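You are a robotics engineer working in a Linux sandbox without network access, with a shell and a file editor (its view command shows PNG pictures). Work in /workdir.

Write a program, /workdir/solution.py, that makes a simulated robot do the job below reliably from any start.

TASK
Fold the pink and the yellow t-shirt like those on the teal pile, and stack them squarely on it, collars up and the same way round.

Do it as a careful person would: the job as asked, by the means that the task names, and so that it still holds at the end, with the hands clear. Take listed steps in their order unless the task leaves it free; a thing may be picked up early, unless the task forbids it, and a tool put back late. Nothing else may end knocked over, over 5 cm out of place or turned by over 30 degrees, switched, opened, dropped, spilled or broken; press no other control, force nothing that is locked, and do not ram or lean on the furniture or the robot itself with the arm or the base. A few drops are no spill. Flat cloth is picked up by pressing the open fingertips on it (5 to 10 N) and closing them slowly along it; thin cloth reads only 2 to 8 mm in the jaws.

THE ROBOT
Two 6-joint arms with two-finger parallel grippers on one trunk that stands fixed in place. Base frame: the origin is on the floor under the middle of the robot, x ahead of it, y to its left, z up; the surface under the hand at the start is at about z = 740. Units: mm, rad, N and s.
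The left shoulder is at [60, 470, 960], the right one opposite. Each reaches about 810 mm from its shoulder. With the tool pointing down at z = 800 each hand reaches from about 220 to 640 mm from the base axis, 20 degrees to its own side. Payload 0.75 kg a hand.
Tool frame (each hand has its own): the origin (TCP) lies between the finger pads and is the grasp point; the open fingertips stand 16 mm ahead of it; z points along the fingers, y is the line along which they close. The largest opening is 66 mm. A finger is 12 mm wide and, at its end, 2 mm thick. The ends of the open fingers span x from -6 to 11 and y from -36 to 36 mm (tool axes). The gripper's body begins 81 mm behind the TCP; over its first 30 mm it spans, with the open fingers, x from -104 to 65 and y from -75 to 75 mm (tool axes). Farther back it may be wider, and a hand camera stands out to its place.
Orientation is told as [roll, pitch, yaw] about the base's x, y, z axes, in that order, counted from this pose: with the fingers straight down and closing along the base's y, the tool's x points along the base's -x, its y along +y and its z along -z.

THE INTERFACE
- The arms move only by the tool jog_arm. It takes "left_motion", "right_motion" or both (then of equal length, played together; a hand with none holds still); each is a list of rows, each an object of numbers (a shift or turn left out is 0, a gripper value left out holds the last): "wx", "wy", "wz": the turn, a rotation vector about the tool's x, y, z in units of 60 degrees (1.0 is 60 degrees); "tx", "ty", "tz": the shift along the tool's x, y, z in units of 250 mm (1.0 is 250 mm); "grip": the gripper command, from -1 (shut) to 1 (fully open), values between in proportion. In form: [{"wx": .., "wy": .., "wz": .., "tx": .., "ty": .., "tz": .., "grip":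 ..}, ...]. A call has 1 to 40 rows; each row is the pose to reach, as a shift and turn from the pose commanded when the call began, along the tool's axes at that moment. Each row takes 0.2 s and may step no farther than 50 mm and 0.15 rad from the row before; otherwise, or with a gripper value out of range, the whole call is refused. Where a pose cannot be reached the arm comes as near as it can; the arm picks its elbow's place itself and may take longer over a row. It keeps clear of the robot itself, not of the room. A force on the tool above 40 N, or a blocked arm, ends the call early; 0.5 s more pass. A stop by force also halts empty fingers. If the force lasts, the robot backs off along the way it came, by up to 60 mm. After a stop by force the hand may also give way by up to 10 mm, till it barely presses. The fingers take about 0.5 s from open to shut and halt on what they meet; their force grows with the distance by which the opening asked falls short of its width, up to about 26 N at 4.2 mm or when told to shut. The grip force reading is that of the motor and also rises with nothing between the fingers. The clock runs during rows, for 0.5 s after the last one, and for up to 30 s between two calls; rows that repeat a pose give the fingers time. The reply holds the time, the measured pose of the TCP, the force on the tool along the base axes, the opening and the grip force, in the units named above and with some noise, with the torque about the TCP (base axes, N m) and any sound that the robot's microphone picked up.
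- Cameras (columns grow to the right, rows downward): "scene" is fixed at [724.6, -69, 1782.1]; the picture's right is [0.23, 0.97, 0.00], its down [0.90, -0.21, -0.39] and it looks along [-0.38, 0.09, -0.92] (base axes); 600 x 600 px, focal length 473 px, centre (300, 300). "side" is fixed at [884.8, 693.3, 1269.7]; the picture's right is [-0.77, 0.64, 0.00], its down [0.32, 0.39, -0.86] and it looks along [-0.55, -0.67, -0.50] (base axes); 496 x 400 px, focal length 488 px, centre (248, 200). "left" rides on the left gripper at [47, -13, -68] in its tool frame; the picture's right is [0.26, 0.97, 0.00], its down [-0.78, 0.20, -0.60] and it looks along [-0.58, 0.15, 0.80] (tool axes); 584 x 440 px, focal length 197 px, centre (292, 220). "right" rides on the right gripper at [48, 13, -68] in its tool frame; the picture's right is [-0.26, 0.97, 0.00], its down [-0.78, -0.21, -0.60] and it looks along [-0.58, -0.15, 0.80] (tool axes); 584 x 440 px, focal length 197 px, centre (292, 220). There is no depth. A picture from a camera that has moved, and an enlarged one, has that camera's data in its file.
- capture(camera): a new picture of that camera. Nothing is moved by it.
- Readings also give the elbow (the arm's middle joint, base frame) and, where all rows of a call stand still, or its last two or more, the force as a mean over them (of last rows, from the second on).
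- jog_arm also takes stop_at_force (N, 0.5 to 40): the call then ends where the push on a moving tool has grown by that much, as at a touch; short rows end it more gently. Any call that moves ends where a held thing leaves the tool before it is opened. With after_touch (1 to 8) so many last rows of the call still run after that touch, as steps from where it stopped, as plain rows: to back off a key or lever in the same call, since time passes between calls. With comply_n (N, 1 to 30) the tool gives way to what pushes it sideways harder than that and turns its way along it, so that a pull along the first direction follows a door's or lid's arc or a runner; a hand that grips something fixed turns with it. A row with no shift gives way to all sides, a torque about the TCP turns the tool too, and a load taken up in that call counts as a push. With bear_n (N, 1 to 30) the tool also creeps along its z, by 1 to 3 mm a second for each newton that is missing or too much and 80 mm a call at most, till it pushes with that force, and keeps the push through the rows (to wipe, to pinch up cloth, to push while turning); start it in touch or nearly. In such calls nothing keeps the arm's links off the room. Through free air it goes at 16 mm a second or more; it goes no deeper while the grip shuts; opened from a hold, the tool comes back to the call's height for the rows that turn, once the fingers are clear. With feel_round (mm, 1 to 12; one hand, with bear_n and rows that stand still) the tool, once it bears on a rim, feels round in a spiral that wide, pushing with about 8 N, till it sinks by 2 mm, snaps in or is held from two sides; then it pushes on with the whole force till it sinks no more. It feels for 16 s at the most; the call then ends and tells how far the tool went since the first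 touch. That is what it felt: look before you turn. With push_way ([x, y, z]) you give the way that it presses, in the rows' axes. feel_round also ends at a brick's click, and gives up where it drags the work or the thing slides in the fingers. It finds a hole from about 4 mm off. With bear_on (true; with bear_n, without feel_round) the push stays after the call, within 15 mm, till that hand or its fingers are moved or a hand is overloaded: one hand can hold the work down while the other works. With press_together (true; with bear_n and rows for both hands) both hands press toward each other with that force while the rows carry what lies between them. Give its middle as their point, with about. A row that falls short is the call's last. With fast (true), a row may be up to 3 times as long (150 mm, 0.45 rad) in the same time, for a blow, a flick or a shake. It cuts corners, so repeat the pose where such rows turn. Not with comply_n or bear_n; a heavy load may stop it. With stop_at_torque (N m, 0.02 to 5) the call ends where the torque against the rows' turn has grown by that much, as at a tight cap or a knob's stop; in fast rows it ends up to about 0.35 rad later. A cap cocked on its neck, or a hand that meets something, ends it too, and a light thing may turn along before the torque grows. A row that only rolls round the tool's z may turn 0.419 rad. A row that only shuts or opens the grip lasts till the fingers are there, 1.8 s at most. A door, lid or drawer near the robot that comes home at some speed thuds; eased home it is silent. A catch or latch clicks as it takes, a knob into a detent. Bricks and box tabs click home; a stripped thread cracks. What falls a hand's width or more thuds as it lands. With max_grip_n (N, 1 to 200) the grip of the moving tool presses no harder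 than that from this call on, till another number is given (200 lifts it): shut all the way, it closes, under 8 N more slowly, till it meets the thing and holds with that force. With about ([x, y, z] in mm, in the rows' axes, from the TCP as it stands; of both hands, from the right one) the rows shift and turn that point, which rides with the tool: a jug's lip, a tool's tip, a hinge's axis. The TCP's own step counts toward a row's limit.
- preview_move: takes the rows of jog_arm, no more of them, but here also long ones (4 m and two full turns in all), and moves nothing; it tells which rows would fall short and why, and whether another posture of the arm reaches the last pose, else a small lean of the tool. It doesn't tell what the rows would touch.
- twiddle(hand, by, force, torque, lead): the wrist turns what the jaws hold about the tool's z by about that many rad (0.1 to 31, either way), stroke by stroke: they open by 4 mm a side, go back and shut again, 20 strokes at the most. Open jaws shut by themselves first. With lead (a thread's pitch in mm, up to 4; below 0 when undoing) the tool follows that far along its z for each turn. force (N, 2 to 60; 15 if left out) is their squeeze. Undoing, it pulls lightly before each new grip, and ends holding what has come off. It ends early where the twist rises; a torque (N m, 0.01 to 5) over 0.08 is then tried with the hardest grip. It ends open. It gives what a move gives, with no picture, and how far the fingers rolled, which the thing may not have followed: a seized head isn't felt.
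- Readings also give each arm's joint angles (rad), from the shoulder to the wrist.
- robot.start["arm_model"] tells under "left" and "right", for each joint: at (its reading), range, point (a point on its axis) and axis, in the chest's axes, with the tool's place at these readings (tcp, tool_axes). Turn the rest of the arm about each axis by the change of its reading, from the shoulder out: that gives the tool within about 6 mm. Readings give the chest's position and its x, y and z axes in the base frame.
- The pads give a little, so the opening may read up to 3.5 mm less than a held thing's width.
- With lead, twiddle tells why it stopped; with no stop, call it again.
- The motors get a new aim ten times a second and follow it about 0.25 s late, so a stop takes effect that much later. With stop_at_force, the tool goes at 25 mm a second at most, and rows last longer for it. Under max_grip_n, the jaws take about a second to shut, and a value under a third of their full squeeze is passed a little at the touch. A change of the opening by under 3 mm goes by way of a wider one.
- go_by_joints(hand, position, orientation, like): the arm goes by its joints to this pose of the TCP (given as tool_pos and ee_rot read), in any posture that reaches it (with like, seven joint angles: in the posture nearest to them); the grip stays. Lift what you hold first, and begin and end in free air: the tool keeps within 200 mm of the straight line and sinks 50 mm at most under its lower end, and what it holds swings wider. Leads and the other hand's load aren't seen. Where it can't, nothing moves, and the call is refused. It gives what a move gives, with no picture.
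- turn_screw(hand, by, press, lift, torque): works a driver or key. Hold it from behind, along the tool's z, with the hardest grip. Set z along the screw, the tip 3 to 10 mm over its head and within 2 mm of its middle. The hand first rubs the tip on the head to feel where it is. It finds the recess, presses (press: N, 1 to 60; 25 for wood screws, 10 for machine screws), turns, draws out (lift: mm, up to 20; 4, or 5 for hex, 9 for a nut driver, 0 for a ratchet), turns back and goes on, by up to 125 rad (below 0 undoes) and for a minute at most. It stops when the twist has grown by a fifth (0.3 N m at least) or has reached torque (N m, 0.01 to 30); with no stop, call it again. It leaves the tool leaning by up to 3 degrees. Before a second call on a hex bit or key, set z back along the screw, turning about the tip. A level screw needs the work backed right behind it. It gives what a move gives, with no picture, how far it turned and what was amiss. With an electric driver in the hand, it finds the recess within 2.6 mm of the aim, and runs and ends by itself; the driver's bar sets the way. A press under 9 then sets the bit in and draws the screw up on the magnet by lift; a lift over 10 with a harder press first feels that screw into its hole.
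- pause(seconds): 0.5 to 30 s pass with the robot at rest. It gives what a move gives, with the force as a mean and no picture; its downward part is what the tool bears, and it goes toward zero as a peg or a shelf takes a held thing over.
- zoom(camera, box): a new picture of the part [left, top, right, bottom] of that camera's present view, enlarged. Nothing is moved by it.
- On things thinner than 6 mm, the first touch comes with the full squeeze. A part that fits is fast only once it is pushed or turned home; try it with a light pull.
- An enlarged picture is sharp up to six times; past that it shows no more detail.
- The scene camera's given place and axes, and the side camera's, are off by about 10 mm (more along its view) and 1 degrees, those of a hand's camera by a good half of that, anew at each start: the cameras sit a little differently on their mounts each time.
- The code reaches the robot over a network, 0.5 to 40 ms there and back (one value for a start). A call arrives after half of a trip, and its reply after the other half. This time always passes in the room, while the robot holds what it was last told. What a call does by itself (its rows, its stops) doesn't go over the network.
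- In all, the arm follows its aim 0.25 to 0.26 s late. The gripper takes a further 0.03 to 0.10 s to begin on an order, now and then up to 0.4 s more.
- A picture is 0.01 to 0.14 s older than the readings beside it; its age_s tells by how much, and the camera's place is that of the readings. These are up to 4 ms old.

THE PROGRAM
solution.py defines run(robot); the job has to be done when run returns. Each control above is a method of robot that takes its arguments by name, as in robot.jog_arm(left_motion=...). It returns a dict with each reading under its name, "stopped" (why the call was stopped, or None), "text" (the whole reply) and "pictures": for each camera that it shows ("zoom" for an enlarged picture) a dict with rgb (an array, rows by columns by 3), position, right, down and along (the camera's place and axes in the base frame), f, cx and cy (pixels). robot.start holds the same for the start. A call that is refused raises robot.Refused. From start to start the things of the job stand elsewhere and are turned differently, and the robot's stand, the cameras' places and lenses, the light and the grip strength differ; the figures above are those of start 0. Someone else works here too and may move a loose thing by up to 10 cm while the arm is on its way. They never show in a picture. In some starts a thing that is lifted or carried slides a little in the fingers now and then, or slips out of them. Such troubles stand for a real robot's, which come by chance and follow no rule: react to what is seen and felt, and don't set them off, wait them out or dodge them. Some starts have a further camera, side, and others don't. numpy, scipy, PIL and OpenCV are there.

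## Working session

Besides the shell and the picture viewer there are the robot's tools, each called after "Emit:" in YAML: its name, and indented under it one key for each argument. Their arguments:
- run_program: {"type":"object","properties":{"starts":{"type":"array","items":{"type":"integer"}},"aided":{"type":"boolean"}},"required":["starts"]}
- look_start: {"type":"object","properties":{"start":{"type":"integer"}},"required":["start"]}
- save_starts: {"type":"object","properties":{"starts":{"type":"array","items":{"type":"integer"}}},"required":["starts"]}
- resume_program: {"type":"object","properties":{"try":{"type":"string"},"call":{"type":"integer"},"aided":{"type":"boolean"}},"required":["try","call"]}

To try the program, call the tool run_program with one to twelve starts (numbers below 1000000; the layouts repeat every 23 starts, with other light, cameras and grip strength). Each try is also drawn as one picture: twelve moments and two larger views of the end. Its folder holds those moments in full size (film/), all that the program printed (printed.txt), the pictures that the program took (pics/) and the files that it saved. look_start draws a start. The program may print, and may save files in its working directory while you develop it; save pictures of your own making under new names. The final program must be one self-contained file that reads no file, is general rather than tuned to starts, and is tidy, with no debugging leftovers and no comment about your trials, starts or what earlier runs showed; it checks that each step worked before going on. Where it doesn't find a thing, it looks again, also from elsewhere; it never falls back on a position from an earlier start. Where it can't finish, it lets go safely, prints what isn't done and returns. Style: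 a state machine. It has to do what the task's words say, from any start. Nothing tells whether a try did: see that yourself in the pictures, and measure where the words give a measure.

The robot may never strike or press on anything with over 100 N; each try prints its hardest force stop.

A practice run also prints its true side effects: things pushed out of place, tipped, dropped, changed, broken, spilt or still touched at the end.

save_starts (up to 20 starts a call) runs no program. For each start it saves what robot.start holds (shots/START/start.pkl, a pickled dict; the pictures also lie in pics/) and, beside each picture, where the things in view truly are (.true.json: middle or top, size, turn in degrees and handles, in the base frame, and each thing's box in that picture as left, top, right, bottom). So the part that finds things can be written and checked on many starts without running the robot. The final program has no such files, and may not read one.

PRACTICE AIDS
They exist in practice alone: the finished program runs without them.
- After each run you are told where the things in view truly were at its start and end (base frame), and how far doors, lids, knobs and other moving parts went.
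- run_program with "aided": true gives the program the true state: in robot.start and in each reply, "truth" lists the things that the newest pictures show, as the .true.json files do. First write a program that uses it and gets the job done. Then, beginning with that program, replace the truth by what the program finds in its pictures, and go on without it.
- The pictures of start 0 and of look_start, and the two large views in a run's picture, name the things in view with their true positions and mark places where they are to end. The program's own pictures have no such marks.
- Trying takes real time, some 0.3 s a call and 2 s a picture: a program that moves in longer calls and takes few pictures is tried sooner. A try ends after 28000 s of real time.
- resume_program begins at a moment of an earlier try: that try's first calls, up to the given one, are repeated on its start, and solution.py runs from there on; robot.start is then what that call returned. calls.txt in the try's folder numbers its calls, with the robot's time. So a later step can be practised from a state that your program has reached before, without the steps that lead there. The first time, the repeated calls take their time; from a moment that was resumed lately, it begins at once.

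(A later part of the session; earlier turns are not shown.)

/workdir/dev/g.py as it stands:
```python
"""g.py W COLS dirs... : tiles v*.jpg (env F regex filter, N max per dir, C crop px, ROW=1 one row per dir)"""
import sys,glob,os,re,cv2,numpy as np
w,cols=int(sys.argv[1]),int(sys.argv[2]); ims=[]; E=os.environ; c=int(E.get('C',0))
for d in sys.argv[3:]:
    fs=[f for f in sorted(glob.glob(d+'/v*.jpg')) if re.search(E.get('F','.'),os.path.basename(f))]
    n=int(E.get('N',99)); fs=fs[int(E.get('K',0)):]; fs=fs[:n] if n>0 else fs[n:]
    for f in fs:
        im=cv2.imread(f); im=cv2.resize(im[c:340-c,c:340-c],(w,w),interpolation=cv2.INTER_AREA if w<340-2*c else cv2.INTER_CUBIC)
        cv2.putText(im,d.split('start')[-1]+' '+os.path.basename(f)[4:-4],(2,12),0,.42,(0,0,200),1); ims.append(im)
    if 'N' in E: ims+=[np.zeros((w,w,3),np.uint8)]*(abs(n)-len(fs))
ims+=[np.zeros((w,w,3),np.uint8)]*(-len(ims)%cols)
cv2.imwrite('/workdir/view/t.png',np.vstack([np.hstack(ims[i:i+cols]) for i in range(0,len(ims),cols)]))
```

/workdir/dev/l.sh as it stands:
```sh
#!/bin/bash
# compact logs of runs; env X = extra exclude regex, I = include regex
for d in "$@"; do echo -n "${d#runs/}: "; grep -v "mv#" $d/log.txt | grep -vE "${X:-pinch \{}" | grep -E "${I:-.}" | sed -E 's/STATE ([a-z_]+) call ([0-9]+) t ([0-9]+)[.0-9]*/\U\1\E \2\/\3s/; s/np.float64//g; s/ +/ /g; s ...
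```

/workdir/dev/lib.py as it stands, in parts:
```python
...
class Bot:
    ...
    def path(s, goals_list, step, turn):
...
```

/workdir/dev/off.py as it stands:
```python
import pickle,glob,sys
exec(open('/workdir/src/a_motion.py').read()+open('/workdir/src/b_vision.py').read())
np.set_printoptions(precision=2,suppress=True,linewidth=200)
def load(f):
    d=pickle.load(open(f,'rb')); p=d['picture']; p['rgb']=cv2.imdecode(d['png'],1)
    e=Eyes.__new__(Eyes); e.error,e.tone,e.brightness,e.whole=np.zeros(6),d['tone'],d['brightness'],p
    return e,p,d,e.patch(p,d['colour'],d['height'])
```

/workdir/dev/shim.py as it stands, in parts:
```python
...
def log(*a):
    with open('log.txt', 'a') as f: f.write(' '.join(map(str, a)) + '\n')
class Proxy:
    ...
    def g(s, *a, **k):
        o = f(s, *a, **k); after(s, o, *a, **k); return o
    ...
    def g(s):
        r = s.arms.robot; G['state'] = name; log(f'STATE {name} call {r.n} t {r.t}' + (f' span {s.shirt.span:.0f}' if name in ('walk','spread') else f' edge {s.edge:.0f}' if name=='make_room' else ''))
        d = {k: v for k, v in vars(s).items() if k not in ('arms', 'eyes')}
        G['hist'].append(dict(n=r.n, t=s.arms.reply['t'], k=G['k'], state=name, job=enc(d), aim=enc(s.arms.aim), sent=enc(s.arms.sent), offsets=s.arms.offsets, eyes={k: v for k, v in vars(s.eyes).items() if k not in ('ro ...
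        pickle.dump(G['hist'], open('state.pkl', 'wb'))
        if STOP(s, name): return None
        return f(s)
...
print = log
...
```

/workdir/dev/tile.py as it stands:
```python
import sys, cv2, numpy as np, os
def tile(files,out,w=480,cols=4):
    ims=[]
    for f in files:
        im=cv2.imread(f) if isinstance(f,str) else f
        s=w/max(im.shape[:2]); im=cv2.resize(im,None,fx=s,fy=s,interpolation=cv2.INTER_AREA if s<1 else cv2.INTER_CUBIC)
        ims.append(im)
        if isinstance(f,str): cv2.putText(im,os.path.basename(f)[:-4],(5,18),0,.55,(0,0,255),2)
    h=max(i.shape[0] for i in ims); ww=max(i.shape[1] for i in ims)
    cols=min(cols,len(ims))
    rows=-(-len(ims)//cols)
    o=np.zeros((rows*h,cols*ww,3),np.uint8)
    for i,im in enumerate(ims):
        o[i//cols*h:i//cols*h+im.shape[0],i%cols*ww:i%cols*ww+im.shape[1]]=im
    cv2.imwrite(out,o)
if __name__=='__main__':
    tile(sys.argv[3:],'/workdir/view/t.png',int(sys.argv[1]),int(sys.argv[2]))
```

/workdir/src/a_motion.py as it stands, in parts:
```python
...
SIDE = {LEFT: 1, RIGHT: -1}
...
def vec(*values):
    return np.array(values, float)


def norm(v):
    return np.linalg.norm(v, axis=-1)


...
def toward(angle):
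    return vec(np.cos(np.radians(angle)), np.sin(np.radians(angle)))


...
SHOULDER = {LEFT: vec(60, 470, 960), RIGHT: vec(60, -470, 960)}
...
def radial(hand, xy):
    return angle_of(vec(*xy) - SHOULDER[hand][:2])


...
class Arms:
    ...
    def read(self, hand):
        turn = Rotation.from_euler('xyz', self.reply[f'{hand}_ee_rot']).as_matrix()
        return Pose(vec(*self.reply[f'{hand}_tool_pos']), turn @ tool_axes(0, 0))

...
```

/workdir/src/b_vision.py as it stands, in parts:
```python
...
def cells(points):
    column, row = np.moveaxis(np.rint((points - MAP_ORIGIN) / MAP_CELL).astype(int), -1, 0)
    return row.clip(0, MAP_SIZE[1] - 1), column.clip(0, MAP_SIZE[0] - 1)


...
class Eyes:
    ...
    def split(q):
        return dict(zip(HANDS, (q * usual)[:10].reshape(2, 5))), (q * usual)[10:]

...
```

```bash
cd /workdir; X='pinch \{|STRETCH|stretch|STATE (survey|plan|calib)|cal |  res' W=70 dev/l.sh runs/057* | sed -E 's/ fit \[[^]]*\]/ f/g; s/ p0.00[-0-9 ]*;/;/g' | cut -c1-1100
```

```text
057_start100: MAKE_ROOM 50/42s edge 222;PICK 58/50s;TRAIL 63/54s;SPREAD 73/71s span 473; f 95 100/0/0 A94;SPREAD 84/88s span 472; f -101 24/95/59 A79;SPREAD 93/103s span 381; f -91 100/97/96 A98;FIRST_SIDE 98/112s; f -91 100/97/96 A115;FIRST_SIDE 108/127s; f -93 99/98/100 A119 p0.24 -115 -113 -108;SECOND_SIDE 117/140s; f -87 100/91/85 A107;HALVE 125/150s; box [370 20] 270 409x166 ext [423 172];SWING 136/163s; box [362 -37] 87 185x183 ext [202 189];SWING 141/170s; box [441 151] 185 185x181 ext [199 189];FETCH_PILE 143/170s; pile [ 548 -408] -0.2; pile [ 548 -408] -0.3; pile [ 423 -189] 0.1;BRING 156/181s;SWING 158/181s; box [441 151] 185 185x181 ext [200 189];SCOOP 160/181s; box [441 151] 5 185x181 ext [200 189];scoop: a move ended early: stopped in row 7 (left hand): the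 force on ;SCOOP 166/190s; box [441 151] 5 185x181 ext [200 189];scoop: a move ended early: stopped in row 6 (left hand): the force on ;SCOOP 172/197s; box [441 151] 5 185x181 ext [200 189];scoop: a move ended early: stopped in row 6 (left hand): the force on ;RETURN_PILE 178/203s; pile [ 423 -190] -0.3; pile [ 539 -3
057_start101: MAKE_ROOM 49/41s edge 322;PICK 57/50s;TRAIL 62/55s;trail: the fingers did not catch the cloth;PICK 73/79s;TRAIL 78/84s;trail: the fingers did not catch the cloth;PICK 89/108s;TRAIL 94/112s;trail: the left hand has lost the cloth;put_down: a move ended early: stopped in row 5 (left hand): the held t;put_down: a move ended early: stopped in row 1 (left hand): the held t;PICK 98/122s;pick: no pink cloth is in view;PICK 102/125s;pick: no pink cloth is in view;PICK 106/128s;pick: no pink cloth is in view;PICK 110/131s;pick: no pink cloth is in view;PICK 114/134s;pick: no pink cloth is in view;PICK 118/137s;REPORT 118/137s;not done: the pink shirt is not folded and stacked;END 137.0;
057_start102: MAKE_ROOM 49/42s edge 216;PICK 51/42s;TRAIL 56/47s;SPREAD 65/63s span 409; f -132 30/100/100 A86 p0.23 -63 -119 48;SPREAD 75/79s span 400; f -96 29/68/56 A80;SPREAD 86/97s span 464; f 59 43/0/44 A56;SPREAD 95/112s span 363; f -88 99/0/0 A93;SPREAD 107/132s span 512; f 101 29/49/18 A53;SPREAD 116/147s span 340; f -80 52/0/53 A108 p0.02 -95 -161 -56;SPREAD 120/154s span 340; f 141 53/81/53 A110 p0.01 -27 -64 -19;SPREAD 130/172s span 432; f -68 87/77/100 A88;SPREAD 134/178s span 432;spread: no side of the shirt was found;PICK 138/186s;END 186.2;
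057_start103: MAKE_ROOM 49/41s edge 240;PICK 57/50s;TRAIL 62/54s;SPREAD 71/70s span 410; f -129 62/100/99 A93 p0.25 -88 -128 23;SPREAD 81/87s span 413; f 71 7/45/60 A81;SPREAD 92/104s span 463; f 71 48/17/39 A66;SPREAD 102/121s span 406; f -107 40/0/100 A40;TRAIL 106/129s;SPREAD 117/147s span 525; f 98 53/80/65 A71;SPREAD 125/161s span 312; f 77 24/72/58 A115;SPREAD 129/168s span 312; f 51 38/87/40 A113;SPREAD 133/175s span 312; f 58 35/79/53 A114;END 187.2;
057_start92: MAKE_ROOM 51/43s edge 336;PICK 59/52s;TRAIL 64/56s;SPREAD 73/72s span 410; f 115 69/0/0 A89;SPREAD 83/88s span 403; f -108 39/80/100 A80;SPREAD 94/104s span 468; f -73 63/2/51 A66;SPREAD 104/120s span 399; f 87 74/0/0 A48;SPREAD 112/134s span 303; f -92 100/0/0 A85;SPREAD 124/153s span 506; f 108 38/87/100 A52;spread: the fingers did not catch the cloth;PICK 136/177s;END 177.9;
057_start93: MAKE_ROOM 50/43s edge 294;PICK 58/53s;TRAIL 63/57s;SPREAD 73/75s span 472; f 94 99/0/0 A92;spread: the fingers did not catch the cloth;PICK 85/99s;TRAIL 90/103s;SPREAD 99/119s span 424; f 82 100/0/0 A99;SPREAD 111/138s span 522; f -120 60/86/20 A81;SPREAD 120/153s span 367; f -94 100/99/97 A109 p0.05 -96 -118 -110;FIRST_SIDE 125/162s; f -95 100/98/98 A121 p0.25 -132 -127 -113;SECOND_SIDE 134/176s; f -93 99/99/81 A112;HALVE 142/185s; box [428 4] 271 415x188 ext [441 199];SWING 153/198s; box [402 -25] 91 180x199 ext [202 230];SWING 158/206s; box [437 143] 184 176x200 ext [196 241];FETCH_PILE 160/206s; pile [ 690 -342] 0.4; pile [ 690 -342] 0.4; pile [ 429 -182] -7.5;BRING 173/218s;SWING 175/218s; box [437 143] 184 176x201 ext [195 241];SCOOP 177/218s; box [437 143] 4 176x200 ext [196 241];scoop: a move ended early: stopped in row 7 (left hand): the force on ;SCOOP 183/227s; box [437 143] 4 176x200 ext [196 241];scoop: a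 move ended early: stopped in row 6 (left hand): the force on ;SCOOP 189/234s; box [437 143] 4 176x200 ext [195 241];scoop: a move ended early: stopped in r
057_start94: MAKE_ROOM 48/40s edge 292;PICK 56/49s;TRAIL 61/54s;SPREAD 70/69s span 422; f -132 59/100/100 A90 p0.20 -104 -119 45;SPREAD 80/86s span 403; f -99 99/100/100 A104;FIRST_SIDE 85/95s; f -100 99/100/100 A111;FIRST_SIDE 95/110s; f -93 99/97/100 A118 p0.25 -122 -108 -109;SECOND_SIDE 105/125s; f -70 100/89/27 A113;FIRST_SIDE 107/125s; f -70 100/89/27 A113;FIRST_SIDE 116/138s; f -79 100/99/33 A104;FIRST_SIDE 125/151s; f -72 93/88/22 A108;FIRST_SIDE 134/165s; f -76 97/93/20 A97;FIRST_SIDE 143/178s; f -71 98/84/19 A102;PICK 145/178s;END 178.9;
057_start95: MAKE_ROOM 50/43s edge 450;PICK 58/52s;TRAIL 63/57s;SPREAD 73/75s span 411; f 85 99/0/0 A75;SPREAD 84/92s span 455; f -60 29/0/73 A49;spread: the fingers did not catch the cloth;PICK 97/119s;TRAIL 102/124s;SPREAD 114/143s span 536; f -82 34/59/34 A94;SPREAD 118/149s span 536; f 112 31/97/47 A89;SPREAD 127/164s span 366; f 97 88/86/45 A90;FIRST_SIDE 132/172s; f 97 92/87/46 A101;FIRST_SIDE 141/186s; f 82 100/100/48 A103 p0.03 -66 -77 -119;SECOND_SIDE 150/199s; f 86 99/100/2 A95;FIRST_SIDE 152/199s; f 86 98/100/3 A95;FIRST_SIDE 161/213s; f 72 100/90/4 A104 p0.02 -48 -94 -140;FIRST_SIDE 170/226s; f 71 93/79/26 A82;FIRST_SIDE 179/240s; f 74 100/93/0 A95;FIRST_SIDE 188/254s; f 73 100/80/0 A79;PICK 190/254s;END 254.3;
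057_start96: MAKE_ROOM 49/41s edge 420;PICK 57/52s;TRAIL 62/57s;trail: the fingers did not catch the cloth;PICK 73/81s;TRAIL 78/85s;trail: the fingers did not catch the cloth;PICK 89/109s;TRAIL 94/113s;trail: the fingers did not catch the cloth;PICK 105/135s;TRAIL 110/139s;trail: the fingers did not catch the cloth;PICK 121/163s;TRAIL 126/167s;trail: the fingers did not catch the cloth;PICK 137/190s;END 190.2;
057_start97: MAKE_ROOM 50/43s edge 292;PICK 58/53s;TRAIL 63/57s;SPREAD 73/75s span 468; f -128 44/20/59 A99;SPREAD 84/93s span 481; f -103 26/92/63 A77;SPREAD 93/109s span 371; f -95 100/97/96 A102;FIRST_SIDE 98/118s; f -95 100/97/99 A119;FIRST_SIDE 107/131s; f -91 99/99/91 A123 p0.26 -128 -119 -129;SECOND_SIDE 116/144s; f -91 100/84/75 A110;HALVE 124/154s; box [417 10] 269 406x163 ext [424 174];SWING 135/167s; box [420 -34] 93 187x177 ext [203 187];SWING 140/175s; box [451 152] 176 187x183 ext [201 193];FETCH_PILE 142/175s; pile [ 691 -349] -0.3; pile [ 691 -349] -0.4; pile [ 422 -182] 0.0;BRING 155/187s;SWING 157/187s; box [451 152] 176 187x183 ext [201 193];SCOOP 159/187s; box [451 152] -4 188x183 ext [201 193];scoop: a move ended early: stopped in row 7 (left hand): the force on ;SCOOP 165/196s; box [451 153] -4 188x182 ext [201 193];scoop: a move ended early: stopped in row 7 (left hand): the force on ;SCOOP 171/203s; box [451 153] -4 188x182 ext [201 193];scoop: a move ended early: stopped in row 6 (left hand): the force on ;RETURN_PILE 177/211s; pile [ 422 -182] 0.0; pile [ 70
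057_start98: MAKE_ROOM 51/44s edge 194;PICK 53/44s;TRAIL 58/50s;SPREAD 67/66s span 411; f -83 34/43/37 A60 p0.02 43 32 76;spread: the fingers did not catch the cloth;PICK 79/90s;TRAIL 84/94s;SPREAD 94/110s span 462; f -88 100/0/0 A86;SPREAD 105/128s span 472; f 105 42/0/79 A56;SPREAD 114/143s span 360; f -128 50/1/99 A96;SPREAD 127/164s span 516; f -70 90/0/0 A63;END 175.9;
057_start99: MAKE_ROOM 49/41s edge 344;PICK 57/50s;TRAIL 62/54s;SPREAD 71/70s span 423; f 90 99/0/0 A81;SPREAD 82/88s span 469; f -119 33/84/60 A76;SPREAD 91/102s span 366; f -101 88/97/100 A98;FIRST_SIDE 96/111s; f -101 100/97/100 A115;FIRST_SIDE 105/124s; f -89 100/100/100 A121 p0.20 -119 -115 -127;SECOND_SIDE 114/138s; f -93 100/75/90 A107;HALVE 122/148s; box [461 34] 270 414x158 ext [430 165];SWING 133/161s; box [441 -16] 92 186x175 ext [207 187];SWING 138/169s; box [444 151] 180 177x175 ext [198 194];FETCH_PILE 140/169s; pile [ 748 -387] 2.5; pile [ 748 -387] 2.5; pile [ 415 -182] 1.2;BRING 153/182s;SWING 155/182s; box [444 151] 180 177x175 ext [198 194];SCOOP 157/182s; box [444 151] 0 177x175 ext [198 194];scoop: a move ended early: stopped in row 7 (left hand): the force on ;SCOOP 163/190s; box [444 152] 0 177x174 ext [198 194];scoop: a move ended early: stopped in row 6 (left hand): the force on ;SCOOP 169/197s; box [444 152] 0 177x174 ext [198 194];scoop: a move ended early: stopped in row 6 (left hand): the force on ;RETURN_PILE 175/204s; pile [ 415 -182] 1.3; pile [ 739 -3
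```

```bash
cd /workdir; f(){ sed -E 's/ +/ /g; s/\. / /g; s/\.\]/]/g; s/\[ /[/g; s/array//g' | cut -c1-${1:-125}; }; for s in 101 96 93 95 98 92; do echo == $s; grep -E "  cal|  res" runs/057_start$s/log.txt; grep -m1 -B5 "did not catch" runs/057_start$s/log.txt | head -5 | f; done; echo; sed -n '/STATE scoop/,/RETURN/p' runs/057_start97/log.txt | head -5 | f 420; grep -B3 -A4 "has lost" runs/057_start101/log.txt | f 260
```

```text
== 101
  cal -0.9,-0.2,0.3,0.6,2.9 0.1,1.2,0.5,-25.7,-5.8 -3.4,-1.8,13.8,-0.0,-0.4,-0.3
  res 3,16,34,1,0,1 0,0,1,-47,-2,-1,-0,15
 pinch {'right': ([504., 32])}
 mv#66 t64.1 l:[471 374 37] e[4 -0 -1] Fz4 w4.7 r:[507 28 50] e[7 2 2] Fz2 w41.1 
 mv#67 t65.4 l:[471 375 36] e[4 0 -2] Fz3 w4.8 r:[506 26 -15] e[6 -1 1] Fz0 w0.2 
 mv#68 t67.6 l:[471 374 36] e[3 0 -2] Fz2 w4.7 r:[505 28 -15] e[5 1 6] Fz3 w0.2 
 mv#69 t69.8 l:[471 374 36] e[3 0 -2] Fz2 w4.7 r:[504 33 -18] e[4 0 7] Fz4 w0.2 
== 96
  cal -1.4,-0.2,0.3,0.9,1.6 -1.5,0.3,-0.1,-7.9,-1.4 -5.6,-8.0,-8.9,-0.5,0.5,-1.4
  res 49,22,1,1,3,8,1,4 0,-2,-2,-25,-0,1,1,13
 pinch {'right': ([548., 30])}
 mv#66 t65.7 l:[566 358 39] e[0 -1 1] Fz2 w6.5 r:[538 24 51] e[-4 -0 2] Fz3 w40.9 
 mv#67 t67.1 l:[565 358 39] e[0 0 0] Fz0 w6.5 r:[546 26 2] e[0 0 0] Fz1 w2.1 stopped in row 4 (right hand): the force on the 
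 mv#68 t69.3 l:[565 358 39] e[0 -0 0] Fz0 w6.5 r:[546 29 1] e[1 4 10] Fz6 w0.1 
 mv#69 t71.6 l:[566 358 39] e[0 -0 0] Fz1 w6.5 r:[552 32 2] e[7 1 16] Fz8 w0.1 
== 93
  cal -0.4,-0.4,0.6,0.8,-1.2 -0.2,-0.2,-0.2,0.7,1.0 4.6,-3.5,2.8,0.0,-0.5,-0.9
  res 1,0,0,64,0,0,1,2,1 1,0,0,-0,-1,-0,-0,-0
 pinch {'right': ([554., -66])}
 mv#78 t84.7 l:[298 222 15] e[4 -1 3] Fz3 w4.6 r:[546 -70 50] e[-1 1 3] Fz3 w40.2 
 mv#79 t86.5 l:[297 223 15] e[3 -1 3] Fz3 w4.6 r:[562 -80 3] e[15 -9 19] Fz16 w0.0 
 mv#80 t88.3 l:[297 222 15] e[0 0 0] Fz0 w4.6 r:[549 -66 3] e[0 0 0] Fz-1 w17.9 stopped in row 6 (right hand): the force on t
 mv#81 t90.6 l:[297 222 15] e[-0 -0 0] Fz-1 w4.6 r:[548 -66 3] e[5 1 17] Fz11 w0.0 
== 95
  cal -0.2,0.0,-0.0,0.3,-1.5 -1.0,-0.2,0.1,2.0,-1.1 2.0,1.2,2.2,0.2,-0.3,0.8
  res 1,0,54,1,1,1 0,1,0,-1,-0,-1,1,-0
 pinch {'right': ([530., 72])}
 mv#89 t100.0 l:[454 362 19] e[4 -3 7] Fz3 w4.2 r:[528 63 57] e[3 -3 7] Fz3 w39.9 
 mv#90 t101.5 l:[454 363 19] e[0 0 0] Fz0 w4.2 r:[532 64 5] e[0 0 0] Fz-1 w19.6 stopped in row 4 (right hand): the force on t
 mv#91 t103.8 l:[454 363 19] e[0 -0 0] Fz1 w4.2 r:[528 69 5] e[2 3 13] Fz6 w0.2 
 mv#92 t106.1 l:[454 363 19] e[0 0 0] Fz1 w4.2 r:[532 67 5] e[11 -3 19] Fz9 w0.2 
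== 98
  cal 1.5,-0.2,0.2,-1.0,5.9 -1.5,-0.0,0.1,-1.0,2.4 -1.8,-1.6,4.6,-0.2,-0.3,1.1
  res 2,4,2,2,2,8,4,3 1,0,0,1,-8,-12,-1,1
 pinch {'right': ([374., -204])}
 mv#72 t75.3 l:[255 192 15] e[5 -2 3] Fz4 w3.2 r:[367 -208 49] e[-1 1 4] Fz2 w40.0 
 mv#73 t76.7 l:[255 192 15] e[4 -1 3] Fz4 w3.2 r:[371 -205 -0] e[3 4 8] Fz9 w0.0 
 mv#74 t79.0 l:[254 193 15] e[4 -1 3] Fz2 w3.2 r:[372 -205 -0] e[4 4 9] Fz11 w0.0 
 mv#75 t81.4 l:[254 193 15] e[4 -1 3] Fz3 w3.2 r:[370 -201 0] e[5 4 11] Fz12 w0.0 
== 92
  cal 2.2,-0.4,-0.0,-4.6,3.6 1.8,0.2,0.2,-3.8,-0.2 1.3,-0.7,-7.6,1.0,-0.4,0.7
  res 1,32,1,38,2,1,1,2,1 1,0,1,-1,-1,-0,1,-0
 pinch {'left': ([518., 26])}
 mv#129 t162.5 l:[514 35 46] e[3 3 -1] Fz1 w39.9 r:[337 -188 16] e[1 5 4] Fz3 w2.2 
 mv#130 t164.1 l:[530 42 1] e[18 10 17] Fz17 w0.0 r:[337 -188 16] e[1 4 4] Fz2 w2.2 
 mv#131 t166.3 l:[525 40 1] e[13 8 21] Fz21 w0.0 r:[336 -188 16] e[0 4 4] Fz2 w2.2 
 mv#132 t168.2 l:[521 45 2] e[0 0 0] Fz0 w0.0 r:[337 -189 16] e[0 0 0] Fz0 w2.2 stopped in row 6 (left hand): the force on th

STATE scoop call 159 t 187.5
 box [451 152] -4 188x183 ext [201 193]
 mv#162 t191.7 l:[446 236 98] e[3 -5 4] Fz3 w60.9 r:[428 70 101] e[-2 4 7] Fz4 w61.0 
 mv#164 t193.7 l:[447 233 27] e[0 0 0] Fz1 w61.6 r:[442 86 28] e[0 0 0] Fz-4 w59.9 stopped in row 7 (left hand): the force on the tool passed its limit at 40 N (the readings are from after the stop); the commanded pose is now the measured one (['stopped in row 7 (left hand): the force on the tool passed its limit at 40 N (the readings are from after the stop); the commanded pose is now the measured one'], [[0.155, 0.
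scoop: a move ended early: stopped in row 7 (left hand): the force on the tool passed its limit at 40 N (the readings are from after the stop); the commanded pose is now the measured one
 mv#94 t112.5 l:[348 49 5] e[9 -2 16] Fz17 w1.0 r:[331 -475 241] e[1 4 -4] Fz0 w0.1 
STATE trail call 94 t 112.5
 mv#95 t118.3 l:[471 370 42] e[3 -5 4] Fz4 w0.3 r:[331 -475 241] e[1 4 -4] Fz-1 w0.1 
trail: the left hand has lost the cloth
 mv#96 t120.4 l:[333 477 247] e[0 0 0] Fz1 w0.0 r:[331 -475 241] e[0 0 0] Fz1 w0.1 stopped in row 5 (left hand): the held thing left the tool; the commanded pose is now the measured one (['stopped in row 5 (left hand): the held thing left the tool; the command
put_down: a move ended early: stopped in row 5 (left hand): the held thing left the tool; the commanded pose is now the measured one
 mv#97 t121.1 l:[333 478 247] e[0 0 0] Fz1 w0.0 r:[331 -475 241] e[0 0 0] Fz0 w0.1 stopped in row 1 (left hand): the held thing left the tool; the commanded pose is now the measured one (['stopped in row 1 (left hand): the held thing left the tool; the command
put_down: a move ended early: stopped in row 1 (left hand): the held thing left the tool; the commanded pose is now the measured one
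```

```bash
cd /workdir && rm -f view/t.png; F='spread|trail' N=9 python3 dev/g.py 170 9 runs/057_start{92,93,94,95,96,98,101,102,103}
```

```text
(no output)
```

View /workdir/view/t.png

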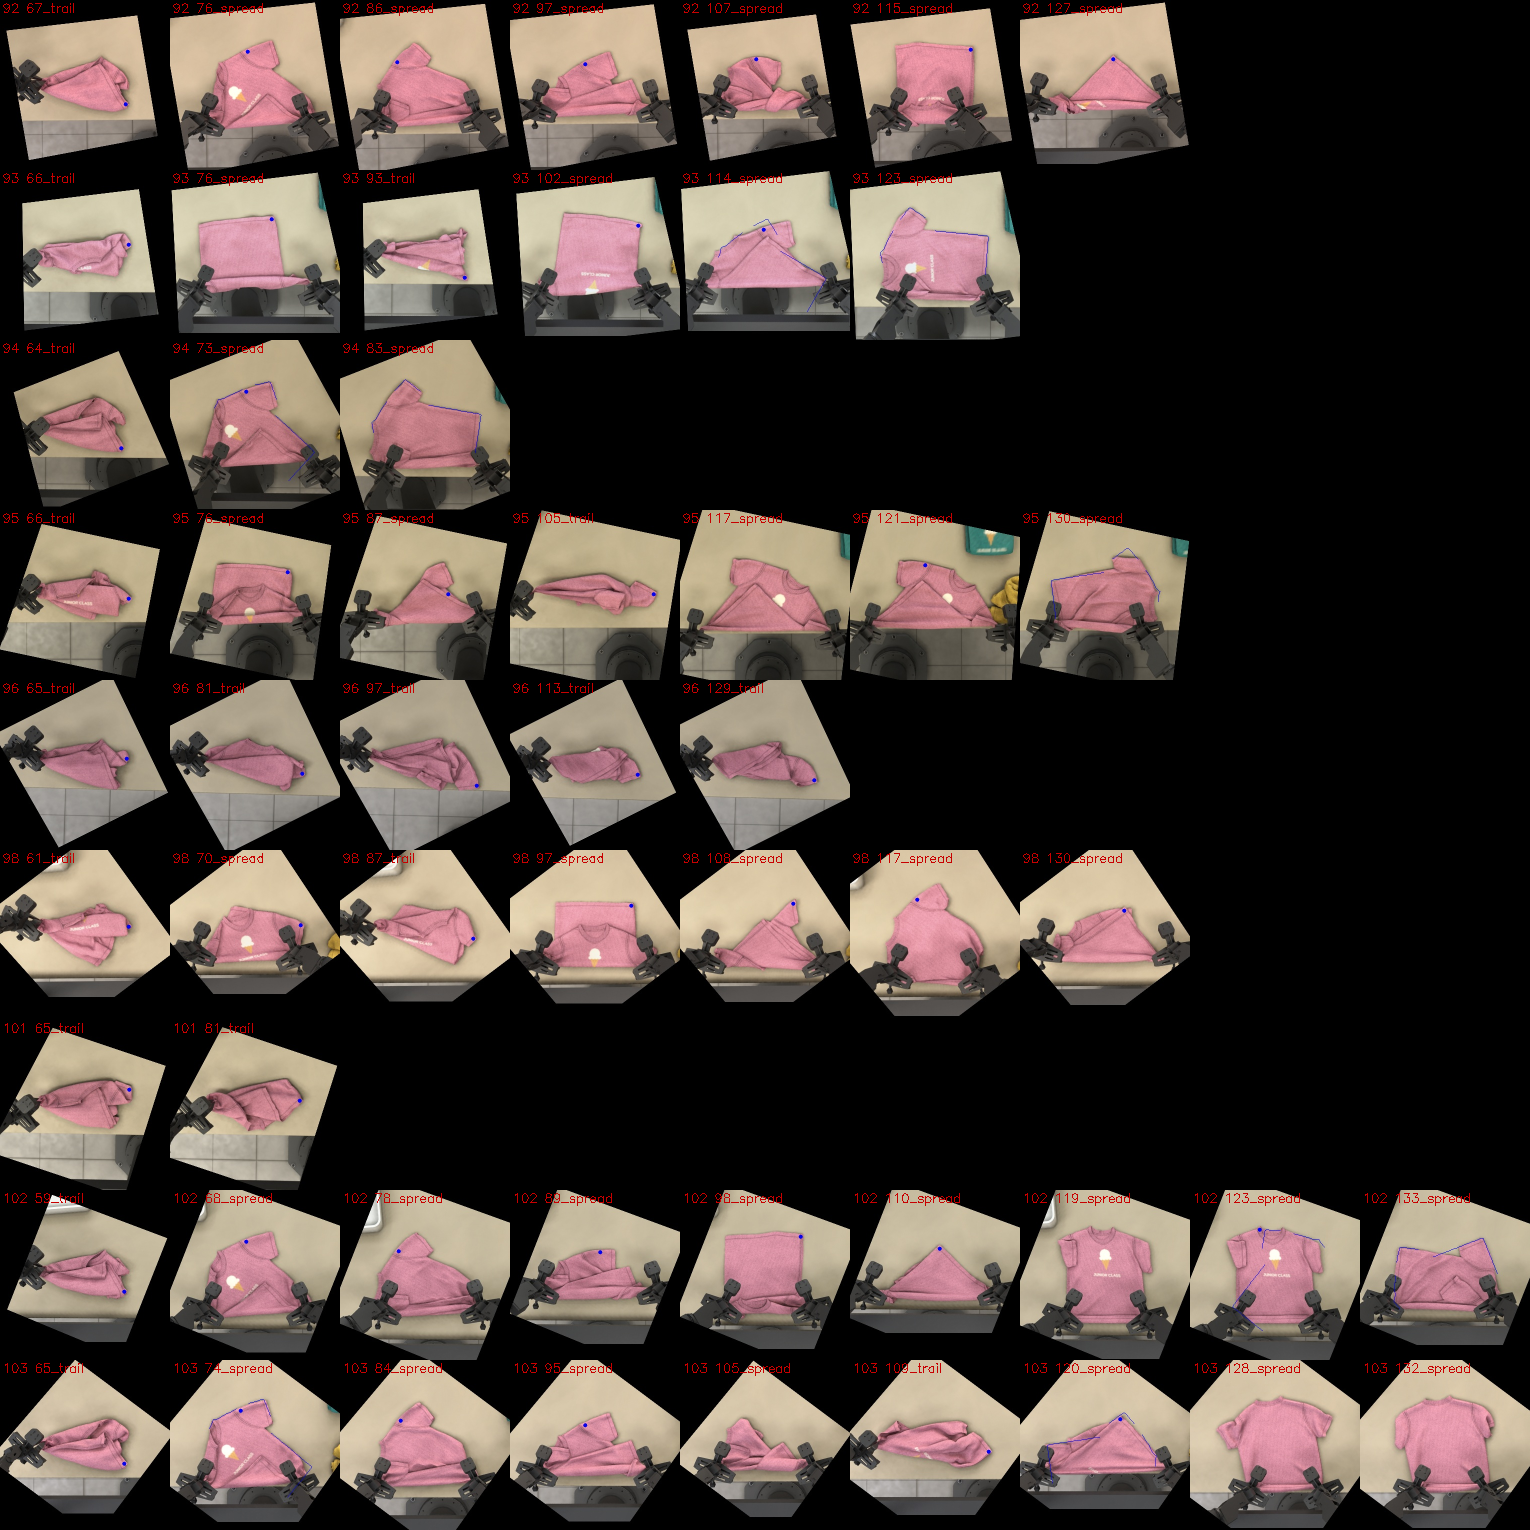

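```bash
cd /workdir && rm -f view/t.png; F='first|second|halve|swing' C=25 N=8 python3 dev/g.py 200 8 runs/057_start{94,95,93,97,99,100}; f(){ sed -E 's/ +/ /g; s/\. / /g; s/\.\]/]/g; s/\[ /[/g; s/array//g' | cut -c1-${1:-125}; };  grep -B9 "  cal" runs/057_start101/log.txt | head -8 | f;  grep -B9 "  cal" runs/057_start96/log.txt | head -8 | f; grep -h "  res" runs/057*/log.txt
```

```text
 mv#40 t33.1 l:[475 77 61] e[-1 4 -13] Fz-6 w0.0 r:[474 -81 65] e[-1 -3 -9] Fz-5 w0.0 
 mv#41 t34.7 l:[469 111 28] e[2 3 2] Fz3 w0.0 r:[468 -115 31] e[1 -2 5] Fz4 w0.0 
 mv#42 t35.4 l:[469 112 20] e[1 4 1] Fz4 w0.0 r:[468 -115 22] e[1 -2 3] Fz5 w0.0 
 mv#43 t36.1 l:[469 112 14] e[1 4 2] Fz5 w0.0 r:[468 -115 15] e[1 -2 3] Fz4 w0.0 
 mv#44 t36.8 l:[469 111 7] e[2 4 2] Fz4 w0.0 r:[468 -115 8] e[1 -2 3] Fz6 w0.0 
 mv#45 t37.5 l:[470 111 4] e[2 3 5] Fz12 w0.0 r:[469 -115 4] e[1 -1 6] Fz5 w0.0 
 mv#46 t38.3 l:[470 110 3] e[3 3 12] Fz20 w0.0 r:[469 -115 4] e[2 -1 12] Fz16 w0.0 
 mv#47 t39.2 l:[467 113 62] e[-0 5 -12] Fz-5 w0.0 r:[466 -117 63] e[-1 -3 -11] Fz-6 w0.0 
 mv#40 t32.9 l:[583 127 8] e[4 1 9] Fz11 w0.3 r:[582 -25 6] e[3 1 13] Fz15 w0.0 
 mv#41 t33.8 l:[580 128 63] e[1 2 -12] Fz-5 w0.3 r:[578 -27 63] e[-0 -1 -12] Fz-6 w0.0 
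 mv#42 t35.3 l:[574 166 31] e[2 5 5] Fz3 w0.3 r:[573 -62 31] e[2 -2 5] Fz4 w0.0 
 mv#43 t36.0 l:[573 167 21] e[2 6 2] Fz3 w0.3 r:[572 -63 21] e[1 -3 2] Fz4 w0.0 
 mv#44 t36.8 l:[572 167 13] e[1 6 1] Fz4 w0.3 r:[573 -62 17] e[2 -2 4] Fz4 w0.0 
 mv#45 t37.5 l:[572 167 6] e[1 7 1] Fz4 w0.3 r:[572 -63 8] e[1 -3 3] Fz5 w0.0 
 mv#46 t38.2 l:[573 167 5] e[2 6 7] Fz10 w0.3 r:[573 -62 7] e[2 -1 9] Fz10 w0.0 
 mv#47 t39.1 l:[570 168 60] e[-1 7 -14] Fz-5 w0.3 r:[569 -65 57] e[-2 -4 -17] Fz-6 w0.0 
  res 1,0,1,1,1,1,1 -0,0,0,-1,0,-1,1,-0
  res 3,16,34,1,0,1 0,0,1,-47,-2,-1,-0,15
  res 0,4,1,1,1,2,1,2 0,0,0,2,-1,-6,0,-1
  res 1,0,0,20,1,1,0,1 0,0,0,-0,-0,-0,-0,-0
  res 1,32,1,38,2,1,1,2,1 1,0,1,-1,-1,-0,1,-0
  res 1,0,0,64,0,0,1,2,1 1,0,0,-0,-1,-0,-0,-0
  res 0,109,1,33,0,1,1,1 1,8,1,-2,-1,0,-1,-0
  res 1,0,54,1,1,1 0,1,0,-1,-0,-1,1,-0
  res 49,22,1,1,3,8,1,4 0,-2,-2,-25,-0,1,1,13
  res 1,71,28,0,1,1,1 1,0,-0,-0,-1,0,0,-0
  res 2,4,2,2,2,8,4,3 1,0,0,1,-8,-12,-1,1
  res 0,20,0,0,0,2,0,2 0,1,-0,-1,0,-2,-0,1
```

View /workdir/view/t.png

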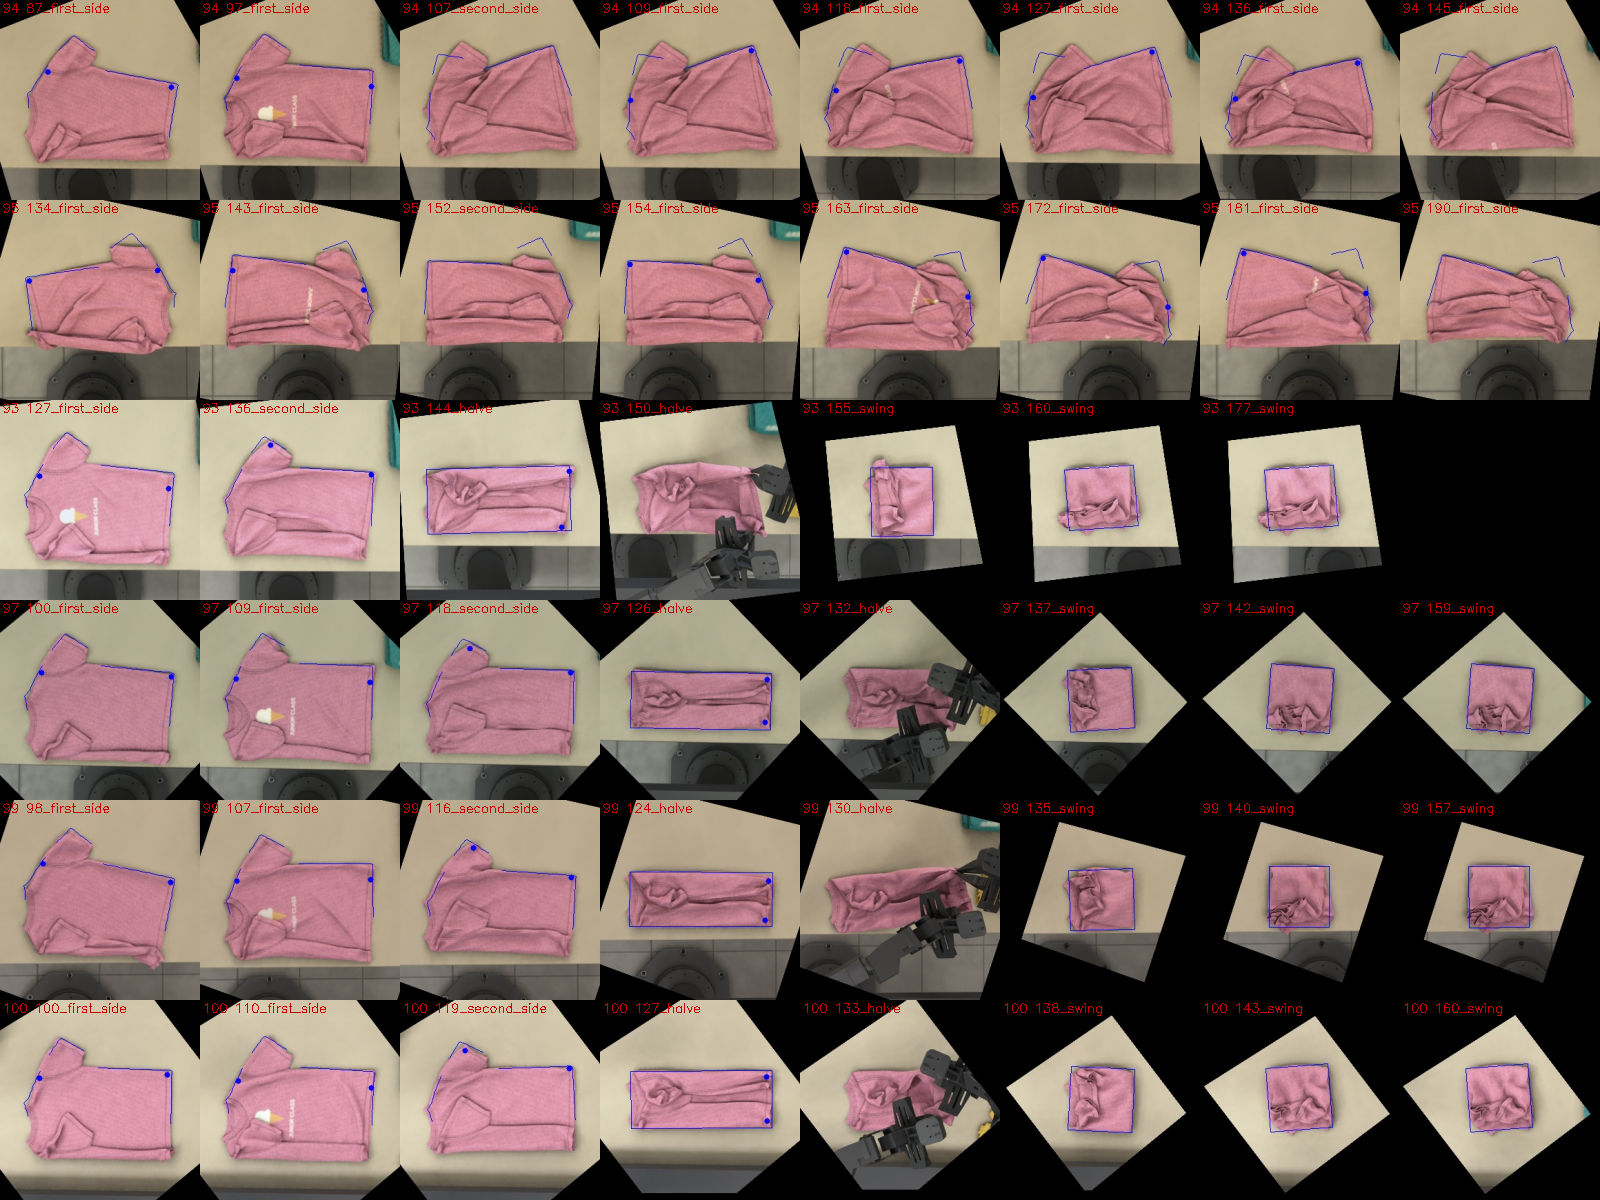

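```bash
cd /workdir && cat > dev/pin.py <<'E'
exec(open('/workdir/dev/off.py').read())
import re,os
R=[]
for d in sys.argv[1:]:
    L=open(d+'/log.txt').read().split('\n'); V=sorted((int(os.path.basename(f).split('_')[1]),f) for f in glob.glob(d+'/v*.pkl')); st=''
    for i,l in enumerate(L):
        if l.startswith('STATE'): st=l.split()[1]
        if not l.startswith('  pinch') or 'mv#' not in L[i+2]: continue
        n=int(re.search(r'mv#(\d+)',L[i+1])[1]); pa=load([f for k,f in V if k<n][-1])[3]
        for h in HANDS:
            m=re.search(h+r"': array\(\[(.*?)\]",l)
            if not m: continue
            T=vec(*eval(m[1])); g=lambda s:re.search(h[0]+r':\[(.*?)\] e\[(.*?)\] Fz(\S+) w([\d.]+)',s)
            a,b=g(L[i+1]),g(L[i+2]); P=vec(*b[1].split()); op=float(a[4]); hd=radial(h,T)/(3 if st=='first_side' else 1) if st!='halve' else -72*SIDE[h]
            dp=[pa.depth[cells(P[:2]+s*op/2*toward(hd+90))] for s in(1,-1)]
            R.append((d[-3:],st,h[0],norm(T-SHOULDER[h][:2]),op,min(dp),max(dp),pa.depth[cells(P[:2])],(P[:2]-T)@toward(radial(h,T)),float(b[3]),float(b[4]),'stopped' in L[i+2],P[2]))
F=lambda r:'%s %s %s r%.0f op%.0f d%.0f/%.0f c%.0f skid%.0f F%.0f w%.1f %s z%.0f'%r
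bad=lambda r:r[10]<1.2 or r[11]
for r in R:
    if bad(r): print(F(r))
A=np.array([r[3:] for r in R],float); B=np.array([bad(r) for r in R])
for name,k,ed in(('r',0,[0,400,480,560,620,660,700,800]),('mindepth',2,[-99,-8,-4,0,4,99]),('maxdepth',3,[-99,0,4,8,99]),('F',6,[-9,4,8,12,16,20,99])):
    print(name,' | '.join('<%d: %d/%d'%(b,B[m].sum(),m.sum())+(' F%.0f±%.0f s%.0f±%.0f'%(A[m&~B,6].mean(),A[m&~B,6].std(),A[m&~B,5].mean(),A[m&~B,5].std()) if k==0 else '') for a,b in zip(ed,ed[1:]) for m in[(A[:,k]>=a)&(A[:,k]<b)] if m.any()))
E
python3 dev/pin.py runs/057*; f(){ sed -E 's/ +/ /g; s/\. / /g; s/\.\]/]/g; s/\[ /[/g; s/array//g' | cut -c1-${1:-125}; }; for s in 101 96 98; do grep -E "mv#(1[89]|2[0-9]|3[0-2]) " runs/057_start$s/log.txt | f | sed -E 's/ t[0-9.]+//; s/e\[[^]]*\]//g; s/ w0.[0-9]//g; s/mv#//' | tr -d '\n'; echo; done; ls runs/057_start101/pics | head -12 | tr '\n' ' '; rm -f view/t.png; python3 dev/tile.py 300 5 $(for s in 101 96 94; do ls runs/057_start$s/pics/*zoom.png | sed -n 3,7p; done)
```

```text
100 first_side r r549 op36 d-6/22 c14 skid-4 F12 w0.0 False z3
101 trail r r670 op41 d-13/20 c6 skid-3 F0 w0.2 False z-15
101 trail r r652 op42 d-12/7 c8 skid-5 F3 w0.1 False z-13
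101 pick l r512 op46 d2/18 c15 skid-2 F17 w1.0 False z5
t92 spread l r638 op40 d-28/13 c-8 skid-3 F17 w0.0 False z1
t93 spread r r638 op40 d-24/16 c-4 skid-3 F16 w0.0 False z3
t94 first_side r r550 op36 d-6/24 c12 skid-3 F12 w0.0 False z2
t94 first_side r r522 op36 d-10/28 c10 skid-5 F14 w0.0 False z2
t95 trail r r684 op42 d-13/6 c8 skid-1 F-1 w33.5 True z4
t95 spread r r717 op40 d-17/27 c6 skid-5 F-1 w19.6 True z5
t95 trail r r633 op41 d-6/22 c12 skid-1 F11 w0.0 False z4
t96 trail r r699 op41 d-9/9 c7 skid-4 F1 w2.1 True z2
t96 trail r r638 op41 d-10/2 c6 skid-4 F10 w0.0 False z-4
t96 trail r r563 op41 d-12/-10 c4 skid-10 F3 w0.0 False z-11
t96 trail r r673 op42 d-19/6 c2 skid-3 F14 w0.0 False z-1
t96 trail r r614 op41 d-10/-4 c6 skid-8 F9 w0.1 False z-6
t98 spread r r412 op40 d-6/16 c13 skid-3 F9 w0.0 False z-0
t98 spread l r632 op40 d-8/32 c13 skid0 F11 w0.0 False z-1
r <400: 0/1 F15±0 s-0±0 | <480: 1/4 F13±2 s-2±1 | <560: 4/26 F14±2 s-1±3 | <620: 2/41 F13±2 s-4±2 | <660: 6/25 F13±2 s2±2 | <700: 4/15 F11±1 s4±2 | <800: 1/19 F12±3 s1±3
mindepth <-8: 13/41 | <-4: 4/36 | <0: 0/33 | <4: 1/13 | <99: 0/8
maxdepth <0: 2/7 | <4: 1/6 | <8: 3/19 | <99: 12/99
F <4: 6/6 | <8: 0/3 | <12: 5/27 | <16: 4/80 | <20: 3/15
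 19 l:[406 126 200]  Fz-2 r:[405 -133 199]  Fz-2  20 l:[406 111 23]  Fz3 r:[409 -116 29]  Fz3  21 l:[406 110 17]  Fz4 r:[409 -115 22]  Fz3  22 l:[406 111 9]  Fz3 r:[409 -115 14]  Fz3  23 l:[405 112 2]  Fz3 r:[410 -115 8]  Fz2  24 l:[405 112 -0]  Fz10 r:[410 -115 2]  Fz3  25 l:[405 112 -0]  Fz10 r:[410 -115 0]  Fz12  26 l:[404 114 57]  Fz-4 r:[404 -120 62]  Fz-6  27 l:[412 61 31]  Fz4 r:[409 -64 34]  Fz4  28 l:[410 62 23]  Fz5 r:[408 -65 25]  Fz5  29 l:[410 62 15]  Fz5 r:[407 -66 17]  Fz6  30 l:[409 63 7]  Fz6 r:[408 -66 12]  Fz5  31 l:[410 63 4]  Fz10 r:[408 -66 5]  Fz6  32 l:[410 62 3]  Fz20 r:[409 -65 3]  Fz15 
 19 l:[514 182 188]  Fz-4 r:[516 -74 203]  Fz-5  20 l:[513 166 27]  Fz2 r:[518 -57 30]  Fz4  21 l:[514 166 20]  Fz4 r:[518 -57 20]  Fz3  22 l:[515 165 14]  Fz3 r:[519 -56 15]  Fz3  23 l:[515 165 8]  Fz4 r:[517 -58 4]  Fz3  24 l:[514 166 0]  Fz7 r:[518 -57 -1]  Fz7  25 l:[515 166 -0]  Fz12 r:[518 -57 -1]  Fz13  26 l:[509 169 56]  Fz-4 r:[512 -60 55]  Fz-5  27 l:[515 114 31]  Fz4 r:[510 -13 29]  Fz6  28 l:[514 114 23]  Fz4 r:[510 -12 23]  Fz4  29 l:[513 115 16]  Fz4 r:[510 -13 16]  Fz5  30 l:[512 115 7]  Fz7 r:[511 -12 9]  Fz5  31 l:[513 115 4]  Fz10 r:[511 -12 2]  Fz6  32 l:[513 115 3]  Fz17 r:[512 -12 -3]  Fz7 
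 19 l:[407 111 200]  Fz-2 r:[407 -147 194]  Fz-3  20 l:[409 97 27]  Fz2 r:[408 -131 26]  Fz3  21 l:[410 96 21]  Fz3 r:[408 -131 20]  Fz3  22 l:[410 97 13]  Fz4 r:[408 -131 12]  Fz3  23 l:[410 96 6]  Fz3 r:[408 -131 6]  Fz4  24 l:[410 96 -1]  Fz3 r:[408 -131 0]  Fz6  25 l:[410 97 -3]  Fz9 r:[408 -131 0]  Fz15  26 l:[404 102 58]  Fz-5 r:[404 -134 61]  Fz-5  27 l:[410 45 32]  Fz3 r:[409 -78 33]  Fz4  28 l:[409 46 22]  Fz6 r:[408 -79 25]  Fz4  29 l:[408 47 15]  Fz5 r:[408 -80 18]  Fz5  30 l:[408 47 8]  Fz5 r:[408 -80 10]  Fz5  31 l:[408 46 1]  Fz6 r:[408 -80 4]  Fz5  32 l:[409 46 -4]  Fz7 r:[409 -79 4]  Fz16 
000_left.json 000_left.png 000_right.json 000_right.png 000_scene.json 000_scene.png 000_side.json 000_side.png 002_scene.json 002_scene.png 003_scene.json 003_scene.png 
```

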